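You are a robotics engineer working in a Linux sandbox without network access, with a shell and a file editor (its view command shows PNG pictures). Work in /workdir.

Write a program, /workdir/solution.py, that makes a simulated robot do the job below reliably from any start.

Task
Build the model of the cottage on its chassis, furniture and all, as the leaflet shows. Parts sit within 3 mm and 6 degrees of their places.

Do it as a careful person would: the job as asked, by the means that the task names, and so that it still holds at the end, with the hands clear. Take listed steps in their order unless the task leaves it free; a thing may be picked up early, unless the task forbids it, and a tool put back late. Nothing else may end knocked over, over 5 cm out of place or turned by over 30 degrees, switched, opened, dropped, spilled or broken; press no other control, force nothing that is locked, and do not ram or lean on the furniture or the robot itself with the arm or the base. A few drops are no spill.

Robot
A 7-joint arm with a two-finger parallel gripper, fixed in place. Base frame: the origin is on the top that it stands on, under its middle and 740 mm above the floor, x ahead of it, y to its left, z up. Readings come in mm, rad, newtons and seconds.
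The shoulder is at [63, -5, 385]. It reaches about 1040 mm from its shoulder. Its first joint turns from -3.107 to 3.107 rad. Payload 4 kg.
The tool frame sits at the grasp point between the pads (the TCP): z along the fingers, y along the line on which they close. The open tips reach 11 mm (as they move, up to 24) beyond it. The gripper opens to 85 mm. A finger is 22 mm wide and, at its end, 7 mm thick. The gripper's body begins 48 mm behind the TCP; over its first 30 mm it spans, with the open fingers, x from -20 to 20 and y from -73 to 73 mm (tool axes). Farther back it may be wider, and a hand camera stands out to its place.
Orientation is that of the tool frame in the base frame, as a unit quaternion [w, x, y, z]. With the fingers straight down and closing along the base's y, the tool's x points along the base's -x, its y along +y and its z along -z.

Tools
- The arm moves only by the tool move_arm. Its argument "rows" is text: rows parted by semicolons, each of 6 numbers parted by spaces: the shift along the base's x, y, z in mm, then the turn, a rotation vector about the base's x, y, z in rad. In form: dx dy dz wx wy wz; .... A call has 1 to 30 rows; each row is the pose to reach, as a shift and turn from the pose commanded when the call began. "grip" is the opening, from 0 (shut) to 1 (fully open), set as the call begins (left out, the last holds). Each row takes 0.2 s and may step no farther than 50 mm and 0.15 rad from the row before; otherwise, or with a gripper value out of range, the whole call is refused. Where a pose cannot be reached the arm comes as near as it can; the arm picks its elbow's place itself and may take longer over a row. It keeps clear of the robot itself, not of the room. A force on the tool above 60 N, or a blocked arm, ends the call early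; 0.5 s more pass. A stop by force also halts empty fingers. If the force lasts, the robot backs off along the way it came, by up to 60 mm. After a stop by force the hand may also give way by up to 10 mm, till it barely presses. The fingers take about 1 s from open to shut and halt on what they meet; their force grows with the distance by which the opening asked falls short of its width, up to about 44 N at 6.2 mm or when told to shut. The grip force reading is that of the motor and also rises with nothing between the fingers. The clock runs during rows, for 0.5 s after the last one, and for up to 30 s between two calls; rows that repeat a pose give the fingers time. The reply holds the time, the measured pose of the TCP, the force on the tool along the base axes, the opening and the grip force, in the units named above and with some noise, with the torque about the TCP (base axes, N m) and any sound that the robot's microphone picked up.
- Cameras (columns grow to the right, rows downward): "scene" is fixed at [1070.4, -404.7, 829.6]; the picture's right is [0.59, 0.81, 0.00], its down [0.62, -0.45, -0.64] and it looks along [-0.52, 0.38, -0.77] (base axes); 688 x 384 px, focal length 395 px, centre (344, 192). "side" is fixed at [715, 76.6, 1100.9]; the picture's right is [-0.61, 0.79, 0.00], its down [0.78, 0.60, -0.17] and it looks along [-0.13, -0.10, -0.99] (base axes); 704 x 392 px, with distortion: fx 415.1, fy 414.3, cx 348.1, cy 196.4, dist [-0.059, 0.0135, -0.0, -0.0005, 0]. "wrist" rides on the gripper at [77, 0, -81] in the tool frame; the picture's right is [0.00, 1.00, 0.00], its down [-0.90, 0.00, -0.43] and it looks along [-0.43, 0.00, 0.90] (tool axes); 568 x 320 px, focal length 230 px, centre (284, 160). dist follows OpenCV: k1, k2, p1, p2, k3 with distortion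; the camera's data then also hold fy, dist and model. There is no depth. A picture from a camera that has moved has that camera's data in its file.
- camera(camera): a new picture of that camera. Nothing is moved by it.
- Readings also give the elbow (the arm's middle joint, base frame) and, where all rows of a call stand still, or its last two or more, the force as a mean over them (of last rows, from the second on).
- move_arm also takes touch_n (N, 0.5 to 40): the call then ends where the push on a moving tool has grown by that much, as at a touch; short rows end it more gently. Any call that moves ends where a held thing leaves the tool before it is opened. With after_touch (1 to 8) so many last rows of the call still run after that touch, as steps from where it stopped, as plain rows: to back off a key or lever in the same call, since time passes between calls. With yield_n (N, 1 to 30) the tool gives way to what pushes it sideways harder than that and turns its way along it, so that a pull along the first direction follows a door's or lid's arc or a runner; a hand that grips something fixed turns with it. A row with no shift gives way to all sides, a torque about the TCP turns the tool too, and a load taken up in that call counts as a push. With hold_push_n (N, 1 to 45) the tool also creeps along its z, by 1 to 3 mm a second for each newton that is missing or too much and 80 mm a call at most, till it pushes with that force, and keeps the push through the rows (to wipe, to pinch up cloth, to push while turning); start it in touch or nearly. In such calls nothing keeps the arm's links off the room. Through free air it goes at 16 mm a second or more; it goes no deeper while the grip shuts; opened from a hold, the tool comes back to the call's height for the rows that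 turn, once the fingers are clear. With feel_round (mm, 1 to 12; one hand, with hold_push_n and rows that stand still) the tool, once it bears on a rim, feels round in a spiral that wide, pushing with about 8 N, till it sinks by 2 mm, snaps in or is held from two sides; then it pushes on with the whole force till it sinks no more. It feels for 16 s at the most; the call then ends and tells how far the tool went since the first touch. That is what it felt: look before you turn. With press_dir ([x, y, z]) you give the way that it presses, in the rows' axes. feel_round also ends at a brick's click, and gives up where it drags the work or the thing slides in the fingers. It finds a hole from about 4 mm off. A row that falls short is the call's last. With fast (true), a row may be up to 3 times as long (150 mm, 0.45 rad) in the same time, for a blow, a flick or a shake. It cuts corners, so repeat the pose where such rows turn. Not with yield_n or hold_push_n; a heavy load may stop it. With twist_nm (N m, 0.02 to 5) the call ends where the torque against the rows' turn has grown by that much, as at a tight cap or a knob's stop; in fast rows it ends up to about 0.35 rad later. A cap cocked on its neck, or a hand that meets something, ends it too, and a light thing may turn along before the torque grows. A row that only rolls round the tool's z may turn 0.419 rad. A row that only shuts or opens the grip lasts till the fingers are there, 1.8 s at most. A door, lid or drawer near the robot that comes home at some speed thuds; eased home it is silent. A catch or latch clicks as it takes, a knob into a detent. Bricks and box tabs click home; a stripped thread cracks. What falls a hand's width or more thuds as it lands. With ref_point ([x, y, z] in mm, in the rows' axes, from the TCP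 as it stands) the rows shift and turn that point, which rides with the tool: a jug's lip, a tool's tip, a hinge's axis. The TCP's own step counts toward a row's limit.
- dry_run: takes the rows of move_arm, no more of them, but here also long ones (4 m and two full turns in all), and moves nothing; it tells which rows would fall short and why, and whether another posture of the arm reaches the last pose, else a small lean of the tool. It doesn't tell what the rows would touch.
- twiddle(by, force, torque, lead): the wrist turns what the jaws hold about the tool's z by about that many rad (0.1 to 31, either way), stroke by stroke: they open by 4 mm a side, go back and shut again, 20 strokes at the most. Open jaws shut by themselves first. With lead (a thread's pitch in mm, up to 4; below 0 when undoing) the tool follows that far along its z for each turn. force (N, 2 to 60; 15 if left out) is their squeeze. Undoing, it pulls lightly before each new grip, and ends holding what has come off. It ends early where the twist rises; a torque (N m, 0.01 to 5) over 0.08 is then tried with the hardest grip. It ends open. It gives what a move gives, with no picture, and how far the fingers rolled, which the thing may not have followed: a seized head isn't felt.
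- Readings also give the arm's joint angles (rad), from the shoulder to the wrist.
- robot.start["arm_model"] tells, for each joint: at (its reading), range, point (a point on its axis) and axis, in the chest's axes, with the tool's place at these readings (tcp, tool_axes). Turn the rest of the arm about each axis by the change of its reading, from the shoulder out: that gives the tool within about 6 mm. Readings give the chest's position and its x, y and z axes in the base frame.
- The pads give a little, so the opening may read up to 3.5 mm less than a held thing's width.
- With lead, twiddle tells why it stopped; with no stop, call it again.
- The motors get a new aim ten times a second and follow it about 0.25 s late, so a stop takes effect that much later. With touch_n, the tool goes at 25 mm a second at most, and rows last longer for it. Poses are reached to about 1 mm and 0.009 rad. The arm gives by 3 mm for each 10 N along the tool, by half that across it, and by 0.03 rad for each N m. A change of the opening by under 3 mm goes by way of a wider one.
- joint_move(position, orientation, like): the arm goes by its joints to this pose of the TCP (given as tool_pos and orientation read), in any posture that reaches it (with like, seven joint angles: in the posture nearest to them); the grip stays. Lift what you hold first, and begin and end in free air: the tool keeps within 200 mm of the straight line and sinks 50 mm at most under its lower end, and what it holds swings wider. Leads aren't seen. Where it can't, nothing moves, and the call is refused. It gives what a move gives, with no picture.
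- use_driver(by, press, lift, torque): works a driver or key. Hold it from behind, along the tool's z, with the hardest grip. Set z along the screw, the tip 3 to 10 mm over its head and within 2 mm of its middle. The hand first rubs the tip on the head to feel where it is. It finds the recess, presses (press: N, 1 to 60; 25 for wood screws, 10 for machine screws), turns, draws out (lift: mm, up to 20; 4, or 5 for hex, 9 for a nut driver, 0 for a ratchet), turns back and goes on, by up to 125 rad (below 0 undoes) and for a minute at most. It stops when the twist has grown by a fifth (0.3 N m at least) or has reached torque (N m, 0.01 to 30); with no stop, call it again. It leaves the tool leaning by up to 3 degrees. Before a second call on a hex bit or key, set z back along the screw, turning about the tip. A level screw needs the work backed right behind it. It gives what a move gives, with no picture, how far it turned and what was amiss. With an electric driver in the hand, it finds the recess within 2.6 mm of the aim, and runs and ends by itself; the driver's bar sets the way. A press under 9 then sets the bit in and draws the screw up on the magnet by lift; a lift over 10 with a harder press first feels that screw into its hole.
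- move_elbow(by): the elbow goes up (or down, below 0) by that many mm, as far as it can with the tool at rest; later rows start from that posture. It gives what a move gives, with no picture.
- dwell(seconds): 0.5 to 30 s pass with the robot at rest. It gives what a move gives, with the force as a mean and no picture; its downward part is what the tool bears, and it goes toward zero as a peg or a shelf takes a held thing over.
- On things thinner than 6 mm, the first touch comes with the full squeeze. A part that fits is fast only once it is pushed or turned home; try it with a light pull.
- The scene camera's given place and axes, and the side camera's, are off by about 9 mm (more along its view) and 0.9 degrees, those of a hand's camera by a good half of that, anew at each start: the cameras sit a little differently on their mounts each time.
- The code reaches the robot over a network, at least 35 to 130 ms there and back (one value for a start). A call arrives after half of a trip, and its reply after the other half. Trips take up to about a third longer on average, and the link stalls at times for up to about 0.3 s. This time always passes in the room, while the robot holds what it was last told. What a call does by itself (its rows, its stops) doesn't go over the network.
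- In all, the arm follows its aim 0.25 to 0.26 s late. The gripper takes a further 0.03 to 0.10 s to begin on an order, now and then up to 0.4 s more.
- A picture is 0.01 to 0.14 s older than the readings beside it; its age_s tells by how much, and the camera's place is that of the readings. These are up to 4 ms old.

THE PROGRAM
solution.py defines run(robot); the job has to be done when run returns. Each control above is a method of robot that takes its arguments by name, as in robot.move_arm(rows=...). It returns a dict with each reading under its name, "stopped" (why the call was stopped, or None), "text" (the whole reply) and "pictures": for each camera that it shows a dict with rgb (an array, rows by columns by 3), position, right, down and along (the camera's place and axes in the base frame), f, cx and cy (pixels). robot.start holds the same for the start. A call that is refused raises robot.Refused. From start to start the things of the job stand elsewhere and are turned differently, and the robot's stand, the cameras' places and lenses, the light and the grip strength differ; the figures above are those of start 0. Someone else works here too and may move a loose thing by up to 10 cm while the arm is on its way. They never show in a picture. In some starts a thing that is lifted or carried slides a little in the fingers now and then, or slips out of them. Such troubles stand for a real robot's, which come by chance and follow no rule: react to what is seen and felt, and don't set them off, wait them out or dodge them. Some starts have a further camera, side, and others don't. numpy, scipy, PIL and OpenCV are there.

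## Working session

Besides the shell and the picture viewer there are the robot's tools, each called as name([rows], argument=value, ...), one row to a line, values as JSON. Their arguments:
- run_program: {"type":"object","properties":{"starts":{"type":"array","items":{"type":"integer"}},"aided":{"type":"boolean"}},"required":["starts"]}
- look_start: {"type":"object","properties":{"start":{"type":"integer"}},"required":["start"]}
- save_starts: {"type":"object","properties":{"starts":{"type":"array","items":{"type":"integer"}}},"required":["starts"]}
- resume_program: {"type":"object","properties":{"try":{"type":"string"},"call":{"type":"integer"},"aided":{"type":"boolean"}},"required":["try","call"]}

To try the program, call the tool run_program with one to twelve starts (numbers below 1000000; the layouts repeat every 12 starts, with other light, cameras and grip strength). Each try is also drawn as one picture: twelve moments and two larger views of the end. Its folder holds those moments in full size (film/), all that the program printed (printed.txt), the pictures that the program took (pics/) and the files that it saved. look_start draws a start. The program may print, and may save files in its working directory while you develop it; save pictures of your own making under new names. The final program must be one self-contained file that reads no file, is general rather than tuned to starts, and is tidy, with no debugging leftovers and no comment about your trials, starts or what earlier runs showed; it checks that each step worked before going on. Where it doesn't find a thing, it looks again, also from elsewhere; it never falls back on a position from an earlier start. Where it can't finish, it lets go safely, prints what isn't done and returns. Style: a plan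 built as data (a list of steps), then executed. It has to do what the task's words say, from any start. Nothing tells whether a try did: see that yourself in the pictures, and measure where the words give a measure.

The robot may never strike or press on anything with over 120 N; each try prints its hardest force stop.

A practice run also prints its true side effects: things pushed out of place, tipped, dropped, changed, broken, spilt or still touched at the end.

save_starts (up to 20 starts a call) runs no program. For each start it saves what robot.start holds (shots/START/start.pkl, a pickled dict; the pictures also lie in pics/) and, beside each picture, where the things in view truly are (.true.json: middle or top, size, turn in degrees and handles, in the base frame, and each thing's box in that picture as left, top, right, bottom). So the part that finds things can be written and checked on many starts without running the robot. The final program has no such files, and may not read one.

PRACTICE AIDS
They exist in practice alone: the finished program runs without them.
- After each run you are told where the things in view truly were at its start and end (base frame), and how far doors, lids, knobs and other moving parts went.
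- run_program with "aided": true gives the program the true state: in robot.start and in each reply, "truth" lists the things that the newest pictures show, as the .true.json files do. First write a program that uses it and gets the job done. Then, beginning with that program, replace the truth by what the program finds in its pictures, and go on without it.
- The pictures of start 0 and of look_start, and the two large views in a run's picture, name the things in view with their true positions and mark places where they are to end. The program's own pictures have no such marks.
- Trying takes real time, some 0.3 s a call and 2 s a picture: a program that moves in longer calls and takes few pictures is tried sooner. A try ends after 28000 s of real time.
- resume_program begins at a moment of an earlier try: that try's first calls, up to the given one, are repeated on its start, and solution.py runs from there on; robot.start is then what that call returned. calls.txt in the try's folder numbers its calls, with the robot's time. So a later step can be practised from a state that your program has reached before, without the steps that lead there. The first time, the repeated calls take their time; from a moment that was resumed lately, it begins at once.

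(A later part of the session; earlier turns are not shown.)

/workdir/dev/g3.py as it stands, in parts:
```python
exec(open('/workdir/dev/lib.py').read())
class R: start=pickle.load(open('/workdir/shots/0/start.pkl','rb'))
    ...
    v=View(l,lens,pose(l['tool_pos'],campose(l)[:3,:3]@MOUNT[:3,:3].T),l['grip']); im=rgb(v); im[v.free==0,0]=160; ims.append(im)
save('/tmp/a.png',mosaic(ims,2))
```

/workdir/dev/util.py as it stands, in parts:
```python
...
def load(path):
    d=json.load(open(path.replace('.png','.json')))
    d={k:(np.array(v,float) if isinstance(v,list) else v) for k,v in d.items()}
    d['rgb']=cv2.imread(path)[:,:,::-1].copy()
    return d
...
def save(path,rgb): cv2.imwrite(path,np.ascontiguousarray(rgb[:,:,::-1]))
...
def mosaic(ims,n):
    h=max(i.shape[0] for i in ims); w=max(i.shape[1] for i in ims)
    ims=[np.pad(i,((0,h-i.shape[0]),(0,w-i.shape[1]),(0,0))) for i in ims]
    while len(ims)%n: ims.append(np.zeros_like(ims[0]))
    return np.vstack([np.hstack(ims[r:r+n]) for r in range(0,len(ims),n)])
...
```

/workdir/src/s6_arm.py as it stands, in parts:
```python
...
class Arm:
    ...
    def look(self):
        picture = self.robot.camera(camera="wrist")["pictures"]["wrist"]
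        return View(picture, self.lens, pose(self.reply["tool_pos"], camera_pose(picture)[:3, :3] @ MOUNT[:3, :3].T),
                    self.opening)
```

```bash
cd /workdir; cut -c1-420 runs/011_start0/trace.txt
```

```text
#12 cal [np.float64(0.92), np.float64(0.9), np.float64(0.91), np.float64(0.91)] 0.91 [-0.04 0.01 0.00 0.00 0.00 0.07] [-4.95 -0.41 12.61 -0.06 -0.13 -0.23]
#12 ===== sofa t 27.20
#15 pick fit 0.65 70 [-0.06 -0.29 0.00 0.00 0.00 0.02] lean 0.00 err [-0.25 -1.06 -0.44 -0.12 0.11 -0.12]
#18 grip True [-0.73 -0.63 0.16 -0.12 0.11 -0.11] [-0.62 -0.71 -0.04 -0.12 0.11 -0.11] w 20.00 20 F [0.0, 0.5, 0.2] 44.20
#19 lifted w 20.00 F [0.1, 0.0, 0.0] None
#22 hand fit 0.48 79 [0.39 0.04 -0.12 0.51 -0.83 -0.28] house 0.80 557 [0.17 -0.28 0.00 0.00 0.00 0.07] w 20.00
#24 hand fit 0.48 78 [-0.56 0.10 1.00 0.34 0.13 -0.29] house 0.93 534 [-0.07 0.08 0.00 0.00 0.00 -0.04] w 20.00
#25 above [-0.08 0.05 0.12 0.18 0.02 -0.01]
#26 down [0.52 0.07 -0.68 0.12 -0.13 -0.01] None [-0.8, 0.6, 2.6] 
#27 push [0.51 -0.05 -1.08 -0.05 -0.32 0.04] time_s: 57.7
tool_pos: [410.3, -104.8, 73.3]
orientation: [0.009, 0.926, -0.379, 0.001]
ft_force: [-2.7, 0.7, 13.2]
mean force: [-2.84, 0.6, 13.31]
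moment: [0.21, 0.1, 0.05]
grip_width: 20.0
grip_force: 43.6
joint angles: [-0.056, 0.78, 0.309, 2.149, -0.703, 0.307, 0.182]
elbow: [356.9, -20.5, 681.8]
joints allow a turn about the tool's z of: [3.84, -4.712]
chest position: [-0.2, -0.1, 384.9]
chest axes: [[1.0, 0.0, 0.0002], [0.0, 1.0, 0.0], [-0.0002, 0.0, 1.0]]
#28 open [0.51 0.09 -0.88 -0.05 -0.32 0.04] [-0.2, 0.0, 0.3]
#31 check 0.47 69 [-0.24 0.01 0.31 -0.96 -0.14 -0.98]
#31 truth [54.14 30.20 53.00] 0.09
#31 ===== kitchen t 62.90
#34 pick fit 0.62 114 [0.75 -0.11 0.00 0.00 0.00 0.24] lean 0.00 err [-1.37 1.26 -1.15 0.00 0.00 -0.00]
#37 grip True [-0.06 0.55 -0.25 0.00 0.00 0.24] [-0.06 0.55 -0.45 0.00 0.00 0.24] w 59.50 58 F [0.0, -0.1, -0.2] 43.50
#38 lifted w 59.50 F [-0.1, -0.6, -1.0] None
#41 hand fit 0.55 113 [1.62 -0.15 -1.94 -0.45 -3.16 -0.41] house 0.85 678 [0.07 0.07 0.00 0.00 0.00 -0.02] w 59.50
#43 hand fit 0.60 114 [0.29 0.08 -0.27 -0.28 0.25 -0.19] house 0.82 540 [-0.13 0.03 0.00 0.00 0.00 -0.02] w 59.50
#44 above [0.00 0.38 0.45 0.19 -0.19 0.28]
#45 down [0.21 0.17 11.55 0.19 -0.19 0.28] stopped in row 3: the force on the tool changed by as much as was asked; the commanded pose now lies on the row's line, as far along as the tool got [-0.2, 0.2, 0.8] 
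#46 feel [0.02 0.15 0.42 -0.59 1.78 0.08] time_s: 105.9
tool_pos: [480.5, -87.3, 68.2]
orientation: [-0.01, -0.383, 0.923, -0.028]
ft_force: [1.1, -0.1, 6.2]
mean force: [-0.78, -0.19, 7.41]
moment: [0.06, 0.0, 0.13]
grip_width: 59.5
grip_force: 42.0
joint angles: [0.316, 0.949, 0.73, 1.957, -1.005, 0.623, -1.292]
elbow: [390.2, 101.6, 627.9]
joints allow a turn about the tool's z of: [1.92, -6.283]
the tool went since the first touch: [-0.5, 0.3, -2.5]
chest position: [-0.1, -0.1, 384.9]
chest axes: [[1.0, 0.0, 0.0001], [0.0, 1.0, 0.0], [-0.0001, 0.0, 1.0]]
#47 open [-0.12 0.15 0.42 -0.59 1.78 0.08] [0.0, -0.7, -1.0]
#50 check 0.41 76 [1.08 0.62 4.75 -1.36 0.71 0.07]
#50 truth [16.62 -21.63 54.00] -0.87
#50 ===== bed t 110.50
#53 pick fit 0.63 116 [0.26 0.31 0.00 0.00 0.00 0.20] lean 0.00 err [0.04 1.31 -0.59 0.04 -0.16 0.02]
#56 grip True [0.70 -0.04 0.21 0.10 -0.06 0.22] [0.75 -0.12 -0.09 0.10 -0.06 0.22] w 37.80 38 F [0.0, -0.1, 0.1] 43.60
#57 lifted w 37.80 F [-0.2, 0.0, -0.7] None
#60 hand fit 0.72 93 [-1.24 0.20 1.97 0.11 0.61 -0.23] house 0.81 407 [0.66 -0.13 0.00 0.00 0.00 -0.46] w 37.80
#62 hand fit 0.73 97 [-0.54 0.27 0.71 0.07 -0.20 0.17] house 0.88 304 [0.01 -0.02 0.00 0.00 0.00 -0.01] w 37.80
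#63 above [0.37 0.06 -0.36 -0.11 -0.04 -0.05]
#64 down [1.07 -0.37 6.64 -0.11 -0.04 -0.05] stopped in row 6: the force on the tool changed by as much as was asked; the commanded pose now lies on the row's line, as far along as the tool got [-1.2, 0.0, 0.2] 
#65 feel [1.86 0.32 -2.68 -0.03 0.37 0.10] time_s: 139.0
tool_pos: [512.0, -163.1, 72.6]
orientation: [0.0, 0.925, -0.381, -0.001]
ft_force: [-1.1, 0.0, 0.8]
mean force: [-2.24, 0.85, 7.18]
moment: [0.02, -0.01, -0.03]
grip_width: 37.8
grip_force: 43.9
joint angles: [-0.091, 0.906, 0.407, 1.751, -0.576, 0.609, 0.058]
elbow: [391.4, -36.5, 641.3]
joints allow a turn about the tool's z of: [3.491, -4.363]
the tool went since the first touch: [-1.3, 0.4, -9.2]
chest position: [-0.1, -0.1, 384.9]
chest axes: [[1.0, 0.0, 0.0], [0.0, 1.0, 0.0], [0.0, 0.0, 1.0]]
stopped in row 3: it sank and bears again, or is held from two sides; the commanded pose is now the measured one
#66 open [1.86 0.32 -2.78 -0.03 0.37 0.10] [0.3, 0.2, 0.1]
#69 check 0.81 103 [1.07 0.41 -3.00 0.26 0.10 0.41]
#69 truth [-58.69 -1.03 54.00] -0.40
#69 ===== entrance wall t 143.10
#72 pick fit 0.54 439 [0.31 0.21 0.00 0.00 0.00 -0.01] lean 0.00 err [0.56 -0.11 1.00 -0.22 0.07 0.10]
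#75 grip True [0.85 0.20 -0.20 -0.22 0.07 0.09] [0.88 0.06 -0.40 -0.18 0.18 0.09] w 6.20 6 F [-0.9, -0.2, 0.4] 42.00
#76 lifted w 6.20 F [0.4, -0.1, 0.4] None
#79 hand fit 0.62 90 [-0.02 0.12 -0.14 0.49 1.31 0.22] house 0.71 707 [0.11 0.00 0.00 0.00 0.00 0.03] w 6.20
#81 hand fit 0.61 91 [-0.22 0.05 0.13 0.05 0.65 -0.08] house 0.69 692 [-0.07 0.16 0.00 0.00 0.00 0.02] w 6.20
#82 above [0.10 -0.91 0.52 -0.05 0.13 -0.21]
#83 down [-0.33 -0.62 8.72 -0.05 0.13 -0.21] stopped in row 4: the force on the tool changed by as much as was asked; the commanded pose now lies on the row's line, as far along as the tool got [-0.5, 0.0, -0.9] 
#84 feel [-5.08 -0.86 0.53 0.78 1.52 -0.30] time_s: 180.5
tool_pos: [405.2, -52.7, 115.5]
orientation: [0.013, 0.923, 0.384, 0.003]
ft_force: [0.2, -0.1, 0.8]
mean force: [-0.55, 0.66, 7.7]
moment: [0.01, -0.03, 0.03]
grip_width: 6.2
grip_force: 41.7
joint angles: [-0.061, 0.63, 0.105, 2.206, -0.141, 0.293, 1.066]
elbow: [306.8, -21.5, 724.9]
joints allow a turn about the tool's z of: [5.236, -3.316]
the tool went since the first touch: [0.3, 3.0, -8.0]
chest position: [-0.1, -0.1, 384.9]
chest axes: [[1.0, 0.0, 0.0], [0.0, 1.0, 0.0], [0.0, 0.0, 1.0]]
stopped in row 3: it sank and bears again, or is held from two sides; the commanded pose is now the measured one
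#85 open [-5.01 -0.93 0.43 0.78 1.52 -0.30] [0.4, -0.2, -0.9]
#88 check 0.78 94 [-0.15 -1.28 -0.33 -1.13 0.14 -0.02]
#88 truth [92.59 -0.91 75.00] 89.55
#88 ===== end wall t 184.70
#91 pick fit 0.53 357 [-0.09 0.40 0.00 0.00 0.00 0.08] lean 15.00 err [-0.18 0.35 -1.06 -0.06 0.01 0.04]
#94 grip True [0.13 -0.03 -0.79 -0.08 0.01 0.12] [0.20 -0.17 -0.97 -0.08 0.01 0.12] w 5.90 6 F [0.4, -0.4, 0.4] 42.20
#95 lifted w 5.90 F [-0.4, -0.5, 0.2] None
#98 hand fit 0.76 55 [0.00 0.11 -0.08 0.79 -0.17 0.28] house 0.78 715 [-0.18 0.17 0.00 0.00 0.00 0.01] w 5.90
#100 hand fit 0.65 55 [0.01 0.07 -0.65 0.65 0.15 0.27] house 0.77 524 [0.07 -0.44 0.00 0.00 0.00 -0.01] w 5.90
#101 above [0.16 0.73 -0.11 -0.00 -0.24 -0.11]
#102 down [0.32 -1.07 0.10 -0.32 -0.11 -0.07] None [2.1, -2.2, 2.8] 
#103 push [0.51 -1.41 -0.01 -0.11 -0.19 -0.09] time_s: 213.8
tool_pos: [539.4, -184.0, 116.9]
orientation: [-0.124, -0.384, 0.914, -0.038]
ft_force: [-0.6, -0.5, 15.9]
mean force: [-0.79, 0.05, 13.65]
moment: [-0.07, 0.15, 0.01]
grip_width: 5.9
grip_force: 42.5
joint angles: [0.211, 1.075, 0.871, 1.459, -0.597, 1.056, -1.625]
elbow: [425.5, 71.7, 579.4]
joints allow a turn about the tool's z of: [1.745, -5.76]
chest position: [-0.2, -0.1, 384.9]
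chest axes: [[1.0, 0.0, 0.0003], [0.0, 1.0, -0.0001], [-0.0003, 0.0001, 1.0]]
#104 open [0.52 -1.34 -0.01 -0.21 -0.15 -0.08] [0.7, 0.5, -0.6]
#107 check 0.65 79 [-0.08 -0.30 1.04 -0.71 0.08 0.18]
#107 truth [-91.86 0.10 75.00] -90.45
#107 ===== partition t 218.40
#110 pick fit 0.65 354 [-0.17 -0.52 0.00 0.00 0.00 -0.05] lean 15.00 err [0.56 0.04 -0.03 0.01 -0.14 -0.02]
#113 grip True [-0.13 -0.66 1.42 -0.10 -0.09 0.06] [-0.02 -0.58 1.25 -0.10 -0.09 0.06] w 5.80 6 F [-0.3, 0.0, -0.8] 42.10
#114 lifted w 5.80 F [0.5, -0.5, 0.2] None
#117 hand fit 0.62 51 [0.74 -0.33 0.60 0.25 1.13 0.11] house 0.72 756 [0.11 0.19 0.00 0.00 0.00 -0.06] w 5.80
#119 hand fit 0.63 53 [1.57 -0.14 0.23 -0.49 -1.18 -0.04] house 0.68 617 [0.13 -0.03 0.00 0.00 0.00 0.06] w 5.80
#120 above [-0.25 0.61 0.18 -0.17 0.01 0.23]
#121 down [-0.11 -0.24 9.38 -0.17 0.01 0.23] stopped in row 4: the force on the tool changed by as much as was asked; the commanded pose now lies on the row's line, as far along as the tool got [0.4, -0.5, 0.5] 
#122 feel [-3.56 0.42 -0.81 1.68 0.61 0.03] time_s: 252.2
tool_pos: [482.6, -139.6, 106.7]
orientation: [-0.04, 0.913, 0.385, 0.13]
ft_force: [0.0, -0.5, 0.6]
mean force: [-0.44, -0.51, 7.37]
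moment: [0.04, -0.04, -0.03]
grip_width: 5.8
grip_force: 41.9
joint angles: [-0.623, 0.757, -0.182, 1.993, -0.415, 0.323, 1.682]
elbow: [292.6, -171.5, 692.0]
joints allow a turn about the tool's z of: [5.411, -2.793]
the tool went since the first touch: [0.4, 3.1, -10.1]
chest position: [-0.1, -0.1, 384.9]
chest axes: [[1.0, 0.0, 0.0], [0.0, 1.0, 0.0], [0.0, 0.0, 1.0]]
stopped in row 3: it sank and bears again, or is held from two sides; the commanded pose is now the measured one
#123 open [-3.63 0.35 -0.91 1.68 0.61 0.03] [0.0, 0.7, 0.5]
#126 check 0.91 90 [-0.17 2.54 -0.12 2.19 -0.35 -0.04]
#126 truth [-24.22 -0.59 71.00] 89.55
#126 ===== notched wall t 256.30
#129 pick fit 0.57 326 [0.48 0.15 0.00 0.00 0.00 -0.10] lean 0.00 err [-0.57 -0.30 -0.20 0.11 -0.04 -0.03]
#132 grip True [0.22 -0.18 -0.10 0.25 0.04 -0.13] [0.28 -0.10 -0.00 0.11 -0.04 -0.13] w 6.10 6 F [-0.6, 0.7, -1.1] 42.60
#133 lifted w 6.10 F [-0.9, 0.1, -0.9] None
#136 hand fit 0.69 78 [0.62 0.23 -0.50 0.67 0.03 -0.17] house 0.69 428 [-0.16 -0.09 0.00 0.00 0.00 -0.06] w 6.10
#138 hand fit 0.42 166 [0.04 0.05 -0.01 -2.34 0.01 -0.03] house 0.63 387 [0.22 0.20 0.00 0.00 0.00 -0.02] w 6.10
#139 above [-0.10 -0.22 -0.65 -0.08 0.05 0.03]
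#140 down [-0.17 -0.43 10.15 -0.08 0.05 0.03] stopped in row 3: the force on the tool changed by as much as was asked; the commanded pose now lies on the row's line, as far along as the tool got [-0.3, -0.4, 1.0] 
#141 feel [-0.20 1.85 0.73 -0.57 0.35 0.28] time_s: 288.8
tool_pos: [463.7, -52.1, 114.5]
orientation: [-0.018, 0.926, -0.378, 0.01]
ft_force: [1.6, 1.1, 1.4]
mean force: [-0.59, -0.03, 7.37]
moment: [0.0, 0.02, -0.04]
grip_width: 6.1
grip_force: 42.4
joint angles: [0.037, 0.698, 0.269, 2.03, -0.478, 0.449, -0.171]
elbow: [335.6, 1.8, 706.6]
joints allow a turn about the tool's z of: [3.491, -4.712]
the tool went since the first touch: [-2.6, -1.9, -9.8]
chest position: [-0.1, -0.1, 384.9]
chest axes: [[1.0, 0.0, 0.0], [0.0, 1.0, 0.0], [0.0, 0.0, 1.0]]
stopped in row 3: it sank and bears again, or is held from two sides; the commanded pose is now the measured one
#142 open [-0.26 1.99 0.67 -0.46 0.40 0.28] [0.1, 0.7, -0.3]
#145 check 0.68 86 [-0.52 -0.33 0.67 -0.30 0.21 0.35]
#145 truth [0.17 -48.27 75.00] 0.62
#145 ===== long wall t 292.90
#148 pick fit 0.70 220 [0.17 -0.51 0.00 0.00 0.00 0.23] lean 0.00 err [-0.40 -0.47 0.80 -0.07 -0.22 0.13]
#151 grip True [-1.01 -0.39 0.10 -0.04 -0.11 -0.00] [-0.87 -0.37 -0.20 -0.11 0.04 -0.00] w 6.00 6 F [-0.1, 1.1, -0.1] 43.00
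#152 lifted w 6.00 F [0.5, 0.0, -0.7] None
#155 hand fit 0.56 118 [0.00 -0.21 -0.19 0.23 -1.28 0.12] house 0.51 459 [0.54 0.22 0.00 0.00 0.00 0.15] w 6.00
#157 hand fit 0.57 114 [-0.02 0.07 -0.39 0.01 0.90 -0.18] house 0.45 344 [-0.45 -0.62 0.00 0.00 0.00 0.09] w 6.00
#158 above [-0.38 -0.23 -0.42 -0.05 0.07 0.14]
#159 down [0.26 -0.10 0.48 -0.01 -0.04 0.14] stopped in row 8: the force on the tool changed by as much as was asked; the commanded pose now lies on the row's line, as far along as the tool got [-0.5, 0.4, 1.5] 
#160 push [0.47 0.03 0.18 -0.11 -0.08 0.04] time_s: 324.4
tool_pos: [436.7, -156.3, 114.4]
orientation: [-0.002, 0.378, 0.926, 0.003]
ft_force: [-2.2, 0.7, 15.2]
mean force: [-3.1, 1.39, 13.0]
moment: [0.16, 0.27, 0.02]
grip_width: 6.0
grip_force: 42.0
joint angles: [-0.539, 0.716, -0.199, 1.981, 0.276, 0.475, 2.508]
elbow: [293.7, -146.1, 701.8]
joints allow a turn about the tool's z of: [6.283, -1.396]
chest position: [-0.2, -0.1, 384.9]
chest axes: [[1.0, 0.0, 0.0002], [0.0, 1.0, -0.0001], [-0.0002, 0.0001, 1.0]]
#161 open [0.20 -0.03 0.08 -0.01 -0.04 0.04] [-0.1, 0.5, -0.1]
#164 check 0.81 55 [0.04 -0.21 0.99 -0.35 -0.80 -0.08]
#164 truth [0.20 47.59 75.00] -179.62
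#164 ===== railing t 328.90
#168 pick fit 0.65 122 [-0.28 0.14 0.00 0.00 0.00 -0.10] lean 0.00 err [0.18 -0.15 -0.10 0.11 -0.04 -0.11]
#171 grip True [0.30 0.04 1.00 0.11 -0.04 -0.21] [0.30 0.04 0.90 0.11 -0.04 -0.21] w 5.80 6 F [-0.3, 0.1, 0.9] 41.60
#172 lifted w 5.80 F [-0.5, 0.3, 0.1] None
#175 hand fit 0.47 27 [0.02 0.02 -0.31 0.22 -0.03 -0.57] house 0.66 652 [-0.14 0.28 0.00 0.00 0.00 -0.17] w 5.80
#177 hand fit 0.50 24 [-0.40 0.23 0.22 -0.05 0.14 0.35] house 0.60 263 [0.22 0.24 0.00 0.00 0.00 -0.18] w 5.80
#178 above [-0.22 0.09 -0.50 -0.09 -0.21 0.01]
#179 down [-0.22 0.09 8.70 -0.09 -0.21 0.01] stopped in row 5: the force on the tool changed by as much as was asked; the commanded pose now lies on the row's line, as far along as the tool got [-0.5, 0.1, 0.3] 
#180 feel [0.06 -0.03 -0.61 0.04 0.10 0.12] time_s: 362.5
tool_pos: [361.2, -13.9, 75.0]
orientation: [0.001, 0.923, 0.386, 0.0]
ft_force: [-0.8, -1.0, 1.6]
mean force: [-0.92, -1.23, 7.02]
moment: [0.01, -0.05, -0.01]
grip_width: 5.8
grip_force: 41.8
joint angles: [-0.042, 0.73, 0.009, 2.346, -0.051, 0.066, 0.89]
elbow: [340.2, -16.3, 698.6]
joints allow a turn about the tool's z of: [5.236, -3.665]
the tool went since the first touch: [-0.1, -0.2, -8.9]
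chest position: [-0.1, -0.1, 384.9]
chest axes: [[1.0, 0.0, 0.0], [0.0, 1.0, 0.0], [0.0, 0.0, 1.0]]
stopped in row 3: it sank and bears again, or is held from two sides; the commanded pose is now the measured one
#181 open [0.06 -0.03 -0.61 0.04 0.10 0.12] [-0.2, -0.1, 0.5]
#184 check 0.51 49 [-0.00 0.06 -0.36 -0.94 -0.08 0.90]
#184 truth [152.34 -0.34 55.00] 89.72
#184 ===== post 1 t 366.50
#187 pick fit 0.74 222 [0.17 -0.30 0.00 0.00 0.00 -0.24] lean 0.00 err [0.27 -0.28 1.05 0.10 0.20 0.22]
#190 grip True [-0.84 -0.17 -0.25 0.11 0.20 -0.02] [-0.76 -0.11 -0.35 0.11 0.20 -0.02] w 10.10 10 F [0.0, 0.4, 0.0] 44.20
#191 lifted w 10.10 F [0.7, -0.1, 0.4] None
#194 hand fit 0.70 41 [-0.70 0.09 0.22 -0.01 0.15 0.03] house 0.58 619 [0.01 -0.41 0.00 0.00 0.00 0.14] w 10.10
#196 hand fit 0.76 41 [-0.47 -0.07 0.51 -0.07 -0.37 -0.01] house 0.52 333 [-0.07 0.28 0.00 0.00 0.00 -0.09] w 10.10
#197 above [-0.01 -0.46 0.07 -0.06 0.13 -0.09]
#198 down [-0.51 -0.41 8.47 -0.12 0.28 -0.09] stopped in row 5: the force on the tool changed by as much as was asked; the commanded pose now lies on the row's line, as far along as the tool got [-0.7, 0.0, 0.9] 
#199 feel [-2.11 0.00 -2.73 -0.43 -0.46 -0.09] time_s: 412.0
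tool_pos: [326.5, -48.4, 117.0]
orientation: [-0.001, 0.923, 0.385, 0.008]
ft_force: [2.2, -1.4, 7.6]
mean force: [-0.2, -0.69, 7.25]
moment: [-0.09, -0.11, 0.01]
grip_width: 10.1
grip_force: 43.3
joint angles: [-0.206, 0.572, -0.012, 2.443, -0.03, 0.113, 1.014]
elbow: [284.2, -53.2, 740.1]
joints allow a turn about the tool's z of: [5.411, -3.491]
the tool went since the first touch: [-2.3, -1.1, -1.7]
chest position: [-0.1, -0.1, 384.9]
chest axes: [[1.0, 0.0, 0.0001], [0.0, 1.0, 0.0], [-0.0001, 0.0, 1.0]]
#200 open [-2.33 0.05 -2.63 -0.49 -0.31 -0.09] [0.2, 0.1, -0.3]
#203 check 0.77 52 [-0.09 -0.10 -1.61 -0.03 -0.36 0.87]
#203 truth [151.96 45.63 75.00] -90.33
#203 ===== post 2 t 416.60
#206 pick fit 0.68 169 [-0.28 0.09 0.00 0.00 0.00 0.03] lean 0.00 err [0.17 0.70 -0.25 0.00 0.00 0.29]
#209 grip True [0.63 0.20 -0.75 0.00 0.00 -0.19] [0.57 0.29 -0.85 0.00 0.00 -0.19] w 10.00 10 F [0.0, 0.2, 0.4] 44.00
#210 lifted w 10.00 F [0.2, -0.6, -0.7] None
#213 hand fit 0.62 55 [0.29 0.77 0.40 -0.18 -0.43 -0.15] house 0.68 520 [0.05 -0.14 0.00 0.00 0.00 0.09] w 10.00
#215 hand fit 0.55 55 [-0.24 0.10 0.02 0.40 1.21 -0.20] house 0.61 391 [-0.31 -0.18 0.00 0.00 0.00 0.12] w 10.00
#216 above [-0.16 -0.12 -0.22 -0.19 -0.08 0.06]
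#217 down [0.05 -0.41 8.09 -0.30 -0.12 0.06] stopped in row 5: the force on the tool changed by as much as was asked; the commanded pose now lies on the row's line, as far along as the tool got [0.8, -0.6, -0.1] 
#218 feel [-0.54 -0.31 -2.41 -0.27 0.13 0.21] time_s: 459.6
tool_pos: [392.7, 17.6, 117.5]
orientation: [0.009, 0.378, 0.926, 0.001]
ft_force: [2.3, 2.2, 5.2]
mean force: [0.48, 1.1, 7.47]
moment: [0.06, -0.16, -0.01]
grip_width: 10.0
grip_force: 43.7
joint angles: [-0.094, 0.627, -0.201, 2.246, 0.447, 0.288, 1.869]
elbow: [305.8, -29.2, 725.8]
joints allow a turn about the tool's z of: [6.283, -1.92]
the tool went since the first touch: [0.1, -0.2, -2.1]
chest position: [-0.1, -0.1, 384.9]
chest axes: [[1.0, 0.0, 0.0001], [0.0, 1.0, 0.0], [-0.0001, 0.0, 1.0]]
#219 open [-0.47 -0.38 -2.41 -0.27 0.13 0.21] [0.5, -0.5, -0.1]
#222 check 0.71 61 [-0.55 -0.62 -2.71 -0.28 -0.60 1.35]
#222 truth [151.53 -46.53 75.00] 0.47
#222 ===== post 3 t 464.10
#225 pick fit 0.81 111 [0.27 0.24 0.00 0.00 0.00 0.07] lean 5.00 err [0.20 0.32 0.33 0.13 0.03 -0.30]
#228 grip True [-0.98 0.71 -0.10 0.13 0.03 -0.23] [-1.05 0.80 -0.20 0.13 0.03 -0.23] w 10.10 10 F [-0.7, 0.7, 0.0] 44.00
#229 lifted w 10.10 F [0.8, -0.1, 1.0] None
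#232 hand fit 0.58 43 [-0.14 0.59 0.67 -0.38 -0.25 0.11] house 0.54 603 [0.28 -0.22 0.00 0.00 0.00 0.15] w 10.10
#234 hand fit 0.69 59 [-0.28 0.51 0.25 0.42 0.33 -0.30] house 0.56 384 [-0.15 -0.16 0.00 0.00 0.00 -0.05] w 10.10
#235 above [0.73 0.34 -0.39 0.19 0.02 0.13]
#236 down [-0.34 0.16 -0.68 0.25 0.17 0.12] stopped in row 8: the force on the tool changed by as much as was asked; the commanded pose now lies on the row's line, as far along as the tool got [0.4, -0.2, -0.4] 
#237 push [-0.48 -0.12 -0.78 0.25 0.17 0.12] time_s: 494.2
tool_pos: [358.6, -76.3, 119.9]
orientation: [0.041, 0.376, 0.926, -0.02]
ft_force: [-2.0, -0.2, 14.3]
mean force: [-1.24, 0.15, 14.42]
moment: [0.01, 0.12, 0.01]
grip_width: 10.1
grip_force: 43.9
joint angles: [-0.232, 0.579, -0.044, 2.384, 0.639, 0.131, 1.936]
elbow: [283.6, -59.8, 737.2]
joints allow a turn about the tool's z of: [6.283, -1.745]
chest position: [-0.2, -0.1, 384.9]
chest axes: [[1.0, 0.0, 0.0002], [0.0, 1.0, 0.0], [-0.0002, 0.0, 1.0]]
#238 open [-0.19 -0.14 -0.79 0.19 0.02 0.13] [-0.7, -0.4, -0.3]
#241 check 0.72 71 [-0.10 0.39 -1.56 0.16 -0.28 0.38]
#241 truth [109.91 45.94 74.99] 0.38
#241 ===== post 4 t 498.80
#244 pick fit 0.80 86 [-0.07 -0.13 0.00 0.00 0.00 -0.07] lean 5.00 err [0.74 -0.14 -0.12 0.09 -0.07 -0.12]
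#247 grip True [1.06 -0.13 -0.38 0.08 -0.07 -0.19] [0.99 -0.05 -0.47 0.08 -0.07 -0.19] w 9.90 10 F [-0.1, 0.3, 0.5] 44.00
#248 lifted w 9.90 F [0.3, -0.1, 0.5] None
#251 hand fit 0.60 41 [0.30 -0.03 0.52 -0.24 -0.47 0.01] house 0.64 572 [0.12 0.63 0.00 0.00 0.00 -0.26] w 9.90
#253 hand fit 0.48 42 [0.13 -0.29 -0.06 0.00 -0.11 -0.04] house 0.59 374 [-0.06 0.38 0.00 0.00 0.00 0.06] w 9.90
#254 above [-0.21 0.20 -0.35 0.02 0.10 -0.14]
#255 down [-0.50 -0.22 8.44 0.02 0.11 -0.03] stopped in row 5: the force on the tool changed by as much as was asked; the commanded pose now lies on the row's line, as far along as the tool got [0.6, -0.2, 0.3] 
#256 feel [-0.74 -0.65 -2.35 -0.44 -0.07 -0.99] time_s: 546.2
tool_pos: [422.1, -10.3, 118.0]
orientation: [0.036, 0.386, 0.922, -0.014]
ft_force: [-0.7, 0.8, 8.1]
mean force: [0.2, 0.33, 7.55]
moment: [0.1, -0.01, -0.01]
grip_width: 9.9
grip_force: 43.8
joint angles: [-0.178, 0.651, -0.265, 2.19, 0.707, 0.339, 1.648]
elbow: [310.6, -51.1, 719.0]
joints allow a turn about the tool's z of: [6.283, -1.92]
the tool went since the first touch: [0.0, -0.5, -2.0]
chest position: [-0.1, -0.1, 384.9]
chest axes: [[1.0, 0.0, 0.0001], [0.0, 1.0, 0.0], [-0.0001, 0.0, 1.0]]
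#257 open [-0.38 -0.50 -2.35 -0.34 -0.02 -1.00] [1.1, 0.3, -0.2]
#260 check 0.68 49 [0.28 -0.35 0.55 -0.48 -0.25 0.15]
#260 truth [110.66 -46.67 74.94] -0.30
#260 ===== window t 550.70
#263 pick fit 0.47 89 [-0.45 0.57 0.00 0.00 0.00 -0.25] lean 0.00 err [-0.25 0.55 0.81 0.02 -0.26 0.13]
#266 grip True [-0.34 -0.36 1.21 0.02 -0.26 -0.08] [-0.35 -0.22 1.01 0.02 -0.26 -0.08] w 23.50 23.30 F [0.4, 0.0, 0.5] 44.10
#267 lifted w 23.50 F [-0.2, 0.4, -0.1] None
#271 hand fit 0.64 101 [0.69 -0.16 -0.52 -0.40 0.47 -0.12] house 0.39 283 [0.46 1.14 0.00 0.00 0.00 -0.37] w 23.50
#273 hand fit 0.63 101 [0.07 -0.00 -0.05 0.02 0.05 -0.06] house 0.37 264 [-0.02 0.79 0.00 0.00 0.00 -0.11] w 23.50
#274 above [-0.39 0.21 -0.04 -0.13 -0.06 0.11]
#275 down [-0.84 0.27 0.66 -0.15 0.30 0.15] stopped in row 22: the force on the tool changed by as much as was asked; the commanded pose now lies on the row's line, as far along as the tool got [0.8, -1.2, 1.4] 
#276 push [-0.96 -0.32 0.37 0.02 0.49 0.15] time_s: 582.6
tool_pos: [494.7, -72.9, 112.9]
orientation: [-0.004, 0.926, -0.379, -0.001]
ft_force: [-1.8, -1.0, 15.4]
mean force: [-2.16, -0.29, 13.38]
moment: [-0.14, 0.06, 0.01]
grip_width: 23.5
grip_force: 44.0
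joint angles: [-0.094, 0.742, 0.12, 1.881, -0.18, 0.529, -0.438]
elbow: [342.0, -33.7, 693.1]
joints allow a turn about the tool's z of: [3.491, -4.712]
chest position: [-0.2, -0.1, 384.9]
chest axes: [[1.0, 0.0, 0.0002], [0.0, 1.0, 0.0], [-0.0002, 0.0, 1.0]]
#277 open [-0.89 -0.11 0.57 0.02 0.49 0.15] [0.2, -0.9, -0.9]
#280 check 0.60 92 [-0.97 -0.61 6.18 2.30 -0.95 1.42]
#280 truth [15.75 -54.20 94.92] -0.30
#280 ===== porch roof t 587.20
#283 pick fit 0.47 112 [-0.31 -0.94 0.00 0.00 0.00 -0.59] lean 0.00 err [-0.18 -0.17 -0.21 0.03 0.11 0.02]
#286 grip True [-0.84 0.37 -0.01 0.03 0.11 -0.08] [-0.80 0.23 -0.41 0.03 0.11 -0.08] w 55.00 56 F [0.2, -0.1, 1.0] 42.60
#287 lifted w 55.00 F [0.5, 0.0, 0.0] None
#290 hand fit 0.58 76 [-0.31 0.33 1.02 0.13 -0.71 -0.24] house 0.31 227 [-0.38 -0.07 0.00 0.00 0.00 1.02] w 55.00
#292 hand fit 0.63 76 [0.10 0.10 -0.11 0.12 -0.16 -0.00] house 0.35 206 [-0.41 -0.15 0.00 0.00 0.00 1.12] w 55.00
#293 above [-0.61 -0.55 -0.54 -0.09 -0.03 0.02]
#294 down [-0.25 -0.16 0.05 -0.41 0.10 0.02] stopped in row 6: the force on the tool changed by as much as was asked; the commanded pose now lies on the row's line, as far along as the tool got [-0.3, -0.5, 0.6] 
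#295 push [-1.27 -1.18 -0.54 -0.51 0.15 0.17] time_s: 616.4
tool_pos: [378.0, -28.6, 137.0]
orientation: [-0.004, -0.386, 0.922, -0.001]
ft_force: [0.0, -0.1, 15.0]
mean force: [-0.67, 0.19, 12.87]
moment: [0.15, -0.18, 0.02]
grip_width: 55.0
grip_force: 42.7
joint angles: [0.169, 0.562, 0.346, 2.272, -0.49, 0.38, -1.763]
elbow: [281.2, 29.1, 741.8]
joints allow a turn about the tool's z of: [2.094, -6.283]
chest position: [-0.2, -0.1, 384.9]
chest axes: [[1.0, 0.0, 0.0002], [0.0, 1.0, 0.0], [-0.0002, 0.0, 1.0]]
#296 open [-1.28 -1.28 -0.35 -0.56 0.04 0.02] [-0.1, 0.3, 0.3]
#299 check 0.58 99 [-1.53 -1.55 -0.92 -3.03 1.86 -1.48]
#299 ===== main roof t 621.00
#303 pick fit 0.43 227 [0.18 0.12 0.00 0.00 0.00 -0.32] lean 25.00 err [0.82 -0.00 0.35 -0.03 -0.16 0.14]
#306 grip True [0.65 -0.01 1.00 0.03 -0.02 -0.17] [0.53 0.03 0.72 0.10 -0.16 -0.15] w 43.60 45.60 F [1.2, 0.8, 0.9] 42.70
#307 lifted w 43.60 F [0.1, -0.4, -1.0] None
#310 hand fit 0.56 147 [0.03 -0.25 0.67 -1.13 -0.18 -0.71] house 0.28 2 [0.00 -0.35 0.00 0.00 0.00 0.81] w 43.60
#312 hand fit 0.58 147 [-0.16 0.01 0.46 0.05 0.08 0.06] house 0.00 0 [-0.00 -0.00 0.00 0.00 0.00 -0.00] w 43.60
#313 above [0.65 0.10 -0.40 0.19 -0.05 0.17]
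#314 down [-0.21 -0.13 1.29 -0.08 -0.04 0.22] stopped in row 6: the force on the tool changed by as much as was asked; the commanded pose now lies on the row's line, as far along as the tool got [-0.1, 0.6, -0.5] 
#315 push [-0.42 -1.61 -0.20 -0.72 -0.03 0.23] time_s: 654.0
tool_pos: [474.1, -124.9, 158.7]
orientation: [-0.202, 0.369, 0.904, 0.077]
ft_force: [-3.1, 1.8, 13.4]
mean force: [-2.82, 1.38, 11.18]
moment: [0.27, -0.19, 0.01]
grip_width: 43.6
grip_force: 42.6
joint angles: [-0.524, 0.894, -0.22, 1.44, 0.005, 1.225, 2.712]
elbow: [341.5, -168.1, 651.3]
joints allow a turn about the tool's z of: [6.283, -1.222]
chest position: [-0.2, -0.1, 384.9]
chest axes: [[1.0, 0.0, 0.0002], [0.0, 1.0, 0.0], [-0.0002, 0.0, 1.0]]
#316 open [-0.71 -1.61 -0.20 -0.72 -0.03 0.23] [-0.4, -0.3, 0.2]
#319 check 0.55 208 [-1.26 -3.06 2.34 -2.58 -1.21 1.74]
#319 truth [-0.98 -1.88 134.89] 0.70
#319 ===== steps t 658.60
#322 pick fit 0.79 93 [-0.47 -0.19 0.00 0.00 0.00 0.12] lean 15.00 err [-0.22 0.55 0.10 0.09 0.22 0.13]
#325 grip True [-0.23 -0.15 0.30 0.10 0.22 0.14] [-0.14 -0.18 0.27 0.10 0.22 0.14] w 28.00 28 F [-0.1, 0.0, 0.3] 44.20
#326 lifted w 28.00 F [0.5, -1.0, 0.6] None
#329 hand fit 0.72 71 [-1.40 -0.01 0.94 0.03 0.01 -0.05] house 0.40 231 [-2.21 -0.45 0.00 0.00 0.00 0.13] w 28.00
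#331 hand fit 0.46 71 [0.39 0.01 0.47 -0.10 -1.18 0.12] house 0.61 25 [-2.08 -0.40 0.00 0.00 0.00 0.17] w 28.00
#332 above [0.25 0.17 -0.83 0.11 -0.11 -0.26]
#333 down [-0.10 -0.02 8.78 0.11 -0.11 -0.26] stopped in row 4: the force on the tool changed by as much as was asked; the commanded pose now lies on the row's line, as far along as the tool got [0.2, -0.4, 0.6] 
#334 feel [0.02 2.25 2.86 1.28 0.31 -0.53] time_s: 697.2
tool_pos: [428.9, 24.6, 48.6]
orientation: [0.051, 0.916, 0.38, -0.119]
ft_force: [0.8, -1.1, 1.7]
mean force: [-0.64, 0.57, 7.88]
moment: [0.0, 0.05, -0.01]
grip_width: 28.0
grip_force: 43.3
joint angles: [0.278, 0.904, 0.131, 1.913, 0.089, 0.545, 0.524]
elbow: [382.7, 87.5, 647.1]
joints allow a turn about the tool's z of: [4.712, -3.491]
the tool went since the first touch: [-1.3, -0.9, -5.8]
chest position: [-0.1, -0.1, 384.9]
chest axes: [[1.0, 0.0, 0.0], [0.0, 1.0, 0.0], [0.0, 0.0, 1.0]]
stopped in row 3: it sank and bears again, or is held from two sides; the commanded pose is now the measured one
#335 open [0.02 2.26 2.86 1.28 0.29 -0.38] [-0.4, -0.3, 0.4]
#338 check 0.24 76 [0.07 0.16 -1.92 -0.55 0.71 -1.12]
#338 ===== chimney t 701.30
#341 pick fit 0.50 64 [-0.18 0.30 0.00 0.00 0.00 -0.80] lean 25.00 err [-0.82 -0.93 0.33 -0.07 0.13 0.09]
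#344 grip True [-0.55 0.63 -0.06 -0.26 -0.03 -0.01] [-0.46 0.64 -0.10 -0.26 -0.03 -0.01] w 16.80 17 F [0.6, 0.2, 0.7] 43.50
#345 lifted w 16.80 F [0.4, 0.4, -0.8] None
#348 hand fit 0.52 41 [-1.04 0.04 -0.09 0.15 0.55 -0.20] house 0.44 4 [0.14 -4.73 0.00 0.00 0.00 1.48] w 16.80
#349 STOP on the way down time_s: 724.6
tool_pos: [433.0, -73.8, 192.1]
orientation: [-0.078, 0.908, -0.359, -0.203]
ft_force: [0.3, 0.1, 0.4]
moment: [0.03, 0.03, -0.02]
grip_width: 16.8
grip_force: 43.5
joint angles: [-0.089, 0.747, 0.393, 1.662, -0.412, 1.243, -0.084]
elbow: [343.8, -30.9, 692.6]
joints allow a turn about the tool's z of: [3.665, -4.712]
chest position: [-0.1, -0.1, 384.9]
chest axes: [[1.0, 0.0, 0.0], [0.0, 1.0, 0.0], [0.0, 0.0, 1.0]]
stopped in row 2: the force on the tool changed by as much as was asked; the commanded pose now lies on the row's line, as far along as the tool got
#350 hand fit 0.55 41 [-0.38 -0.01 0.23 -0.52 0.12 0.38] house 0.21 4 [0.02 0.00 0.00 0.00 0.00 -0.19] w 16.80
#351 above [0.78 0.26 2.98 -0.18 0.01 0.03]
#352 down [1.01 0.88 15.76 -0.07 0.05 0.02] stopped in row 3: the force on the tool changed by as much as was asked; the commanded pose now lies on the row's line, as far along as the tool got [-0.4, -0.5, 0.8] 
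#353 feel [0.17 0.40 15.58 -0.14 0.02 -1.08] time_s: 744.7
tool_pos: [434.6, -74.4, 191.8]
orientation: [-0.085, 0.905, -0.363, -0.207]
ft_force: [0.2, -0.2, 7.1]
mean force: [0.07, -0.14, 7.9]
moment: [0.01, 0.02, 0.01]
grip_width: 16.8
grip_force: 44.1
joint angles: [-0.113, 0.754, 0.374, 1.651, -0.414, 1.251, -0.089]
elbow: [348.1, -39.0, 691.5]
joints allow a turn about the tool's z of: [3.665, -4.538]
the tool went since the first touch: [0.1, 0.6, 0.0]
chest position: [-0.1, -0.1, 384.9]
chest axes: [[1.0, 0.0, 0.0001], [0.0, 1.0, 0.0], [-0.0001, 0.0, 1.0]]
#354 open [0.27 0.35 15.69 -0.22 -0.16 -1.19] [-1.0, -0.5, -0.6]
#357 check 0.34 41 [-0.20 0.34 -0.59 -0.93 0.39 0.29]
```

View /workdir/runs/011_start0/film.png

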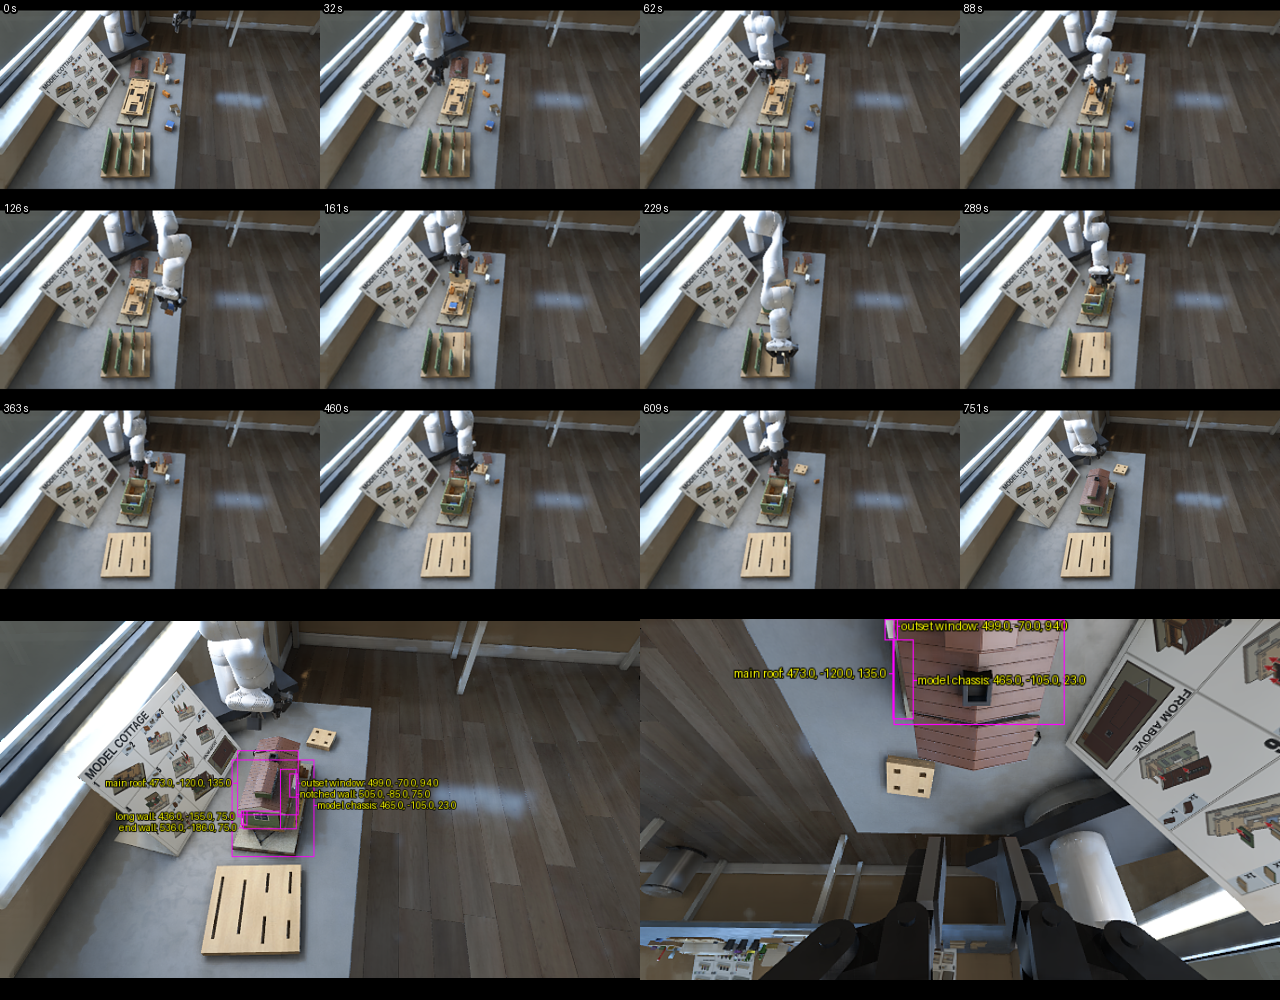

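```bash
cd /workdir; grep -E '^#[0-9]+ (=====|down|feel|push|STOP|TRAVEL|no plan)|went since' runs/011_start6/trace.txt | sed 's/stopped in row.*got/TOUCH/; s/time_s.*//; s/the tool went since the first touch:/went/' | tr '\n' ' ' | sed 's/#[0-9]* =====/\n/g; s/#[0-9]* //g' | cut -c1-250; echo; grep -E 'hand fit' runs/011_start6/trace.txt | tail -10
cat > dev/pics.py <<'EOF'
exec(open('/workdir/dev/lib.py').read())
def calls(run):
    out=[]
    with open(f'/workdir/runs/{run}/calls.pkl','rb') as f:
        while True:
            try: out.append(pickle.load(f))
            except EOFError: return out
if __name__=='__main__':
    L=calls(sys.argv[1]); ims=[]
    for n in sys.argv[2:]:
        a,b=(map(int,n.split('-')) if '-' in n else (int(n),int(n)))
        for i in range(a,min(b+1,len(L))):
            for cam,p in (L[i][2].get('pictures') or {}).items():
                im=np.array(p['rgb']); cv2.putText(im,str(i),(3,15),0,.5,(255,255,0)); ims.append(im)
    save('/tmp/a.png',mosaic(ims,3 if len(ims)>4 else 2))
EOF
python dev/pics.py 011_start0 271 290 310 312 319 329 331 338 348
```

```text
 sofa t 24.10 down [-0.62 0.81 8.66 0.06 -0.16 0.18] TOUCH [-0.4, 0.1, 0.1]  feel [1.47 0.66 -0.83 -0.17 -0.59 0.08]  went [-1.3, 0.9, -9.5] 
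 kitchen t 66.70 down [-1.23 0.12 13.09 0.14 0.15 0.01] TOUCH [-0.5, 0.7, 0.9]  feel [0.78 -1.77 2.31 -0.63 0.43 -0.08]  went [-1.2, 2.2, -10.4] 
 bed t 104.40 down [-0.09 1.22 7.30 0.20 -0.10 0.19] TOUCH [-0.6, 0.6, 0.1]  feel [1.98 0.31 -3.15 -0.41 0.31 -0.21]  went [-2.5, 1.6, -10.0] 
 entrance wall t 142.70 down [-0.32 0.76 10.66 0.16 0.07 0.02] TOUCH [-0.7, 0.5, 0.7]  feel [-1.10 0.14 1.00 1.65 0.44 0.28]  went [-1.9, 1.6, -9.7] 
 end wall t 177.40 down [0.10 -0.33 -0.22 -0.19 -0.15 -0.16] TOUCH [-0.7, 0.2, 1.0]  push [0.00 -0.88 -0.22 0.06 -0.16 -0.19]  
 partition t 210.80 down [-0.24 -0.20 8.67 0.06 -0.06 0.10] TOUCH [-0.8, -0.6, 0.0]  feel [0.59 -0.43 -0.90 -0.16 0.32 -0.08]  went [-1.1, -0.7, -9.2] 
 notched wall t 244.90 down [-0.44 0.10 1.11 -0.05 0.12 0.06] TOUCH [0.3, -0.3, 0.6]  push [-0.55 -0.10 0.91 -0.05 0.12 0.06]  
 long wall t 278.90 down [-0.14 0.41 9.55 0.09 0.07 -0.26] TOUCH [1.0, -1.2, -0.3]  feel [-0.86 0.29 0.26 0.50 0.68 -0.15]  went [-0.2, -0.6, -0.5] 
 railing t 331.40 down [-1.21 -0.28 8.17 -0.20 -0.05 0.08] TOUCH [-0.8, -0.3, 0.9]  feel [-1.99 -0.48 -1.14 0.00 -0.16 0.08]  went [0.1, -0.4, -9.0] 
 post 1 t 365.10 down [0.23 0.02 -0.25 -0.02 0.09 0.05] TOUCH [0.7, -0.2, 0.6]  push [0.75 0.14 -0.45 -0.02 0.09 0.05]  
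 post 2 t 396.70 down [-0.10 1.07 10.13 -0.09 -0.34 0.25] TOUCH [0.2, 0.7, 0.8]  feel [0.63 2.36 0.40 -0.72 1.41 -0.14]  went [3.8, 0.8, -9.8] 
 post 3 t 432.10 down [1.12 0.82 10.37 0.09 0.21 -0.02] TOUCH [0.5, -0.1, -0.4]  feel [-0.66 -0.32 0.16 -0.18 -0.48 -0.05]  went [0.6, 2.2, -9.9] 
 post 4 t 469.20 down [-1.54 0.46 8.01 0.04 0.09 0.08] TOUCH [0.0, 0.2, 0.8]  feel [-0.43 0.33 -2.69 0.15 0.38 0.81]  went [0.6, -0.7, -2.0] 
 window t 519.40 down [0.14 0.07 -0.58 -0.22 0.01 0.21] None [0.5, 0.4, 0.9]  push [-0.23 -0.34 -0.78 -0.03 0.18 0.21]  
 porch roof t 555.10 down [1.29 -0.27 6.12 -0.19 0.14 -0.08] TOUCH [-0.1, 0.1, 1.7]  feel [0.61 0.32 3.17 -1.74 -0.06 -0.18]  went [-0.9, -1.5, -2.5] 
 main roof t 602.70 down [-2.26 -1.17 10.08 -0.20 0.52 -0.05] TOUCH [-1.1, 0.1, 0.7]  feel [5.71 6.14 6.74 -0.39 -0.05 -0.02]  went [-8.1, -0.6, -3.2] 
 steps t 650.30 no plan 
 chimney t 650.30 down [1.31 -0.56 11.45 -0.05 -0.16 0.02] TOUCH [-0.4, -0.6, 1.0]  feel [1.09 1.34 10.55 0.10 -0.23 1.11]  went [-0.1, -0.6, -0.9] 

#251 hand fit 0.75 42 [0.01 -0.50 0.37 0.38 -0.29 -0.01] house 0.71 631 [-0.66 0.02 0.00 0.00 0.00 -0.06] w 10.00
#253 hand fit 0.65 43 [-0.36 0.12 0.48 0.19 -0.58 0.02] house 0.65 482 [0.39 0.05 0.00 0.00 0.00 -0.07] w 10.00
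#271 hand fit 0.73 89 [-0.69 -2.04 1.01 0.04 -0.47 -0.21] house 0.52 389 [-0.55 -0.15 0.00 0.00 0.00 0.20] w 23.50
#273 hand fit 0.75 87 [0.27 -0.09 -0.32 0.16 0.24 0.14] house 0.39 302 [-0.46 -1.11 0.00 0.00 0.00 0.18] w 23.50
#290 hand fit 0.76 74 [-0.36 1.17 -0.34 -0.11 -0.12 -0.05] house 0.43 291 [0.37 0.18 0.00 0.00 0.00 0.31] w 55.10
#292 hand fit 0.74 74 [-0.02 0.05 0.02 0.13 0.02 0.01] house 0.46 208 [0.78 -4.12 0.00 0.00 0.00 0.81] w 55.10
#309 hand fit 0.63 151 [1.53 -0.24 -2.50 -0.33 -1.78 -0.17] house 0.44 4 [-6.14 3.11 0.00 0.00 0.00 -3.53] w 43.60
#311 hand fit 0.64 152 [0.13 0.00 -0.28 -0.02 -0.13 -0.04] house 0.05 67 [0.65 -0.25 0.00 0.00 0.00 1.10] w 43.60
#328 hand fit 0.54 41 [-0.78 -0.44 -0.37 -0.22 0.35 -0.04] house 0.07 85 [-1.29 -13.34 0.00 0.00 0.00 -0.67] w 17.00
#330 hand fit 0.57 41 [-0.55 -0.24 0.73 -0.18 0.17 -0.04] house 0.06 84 [-1.18 -5.62 0.00 0.00 0.00 -0.38] w 17.00
```

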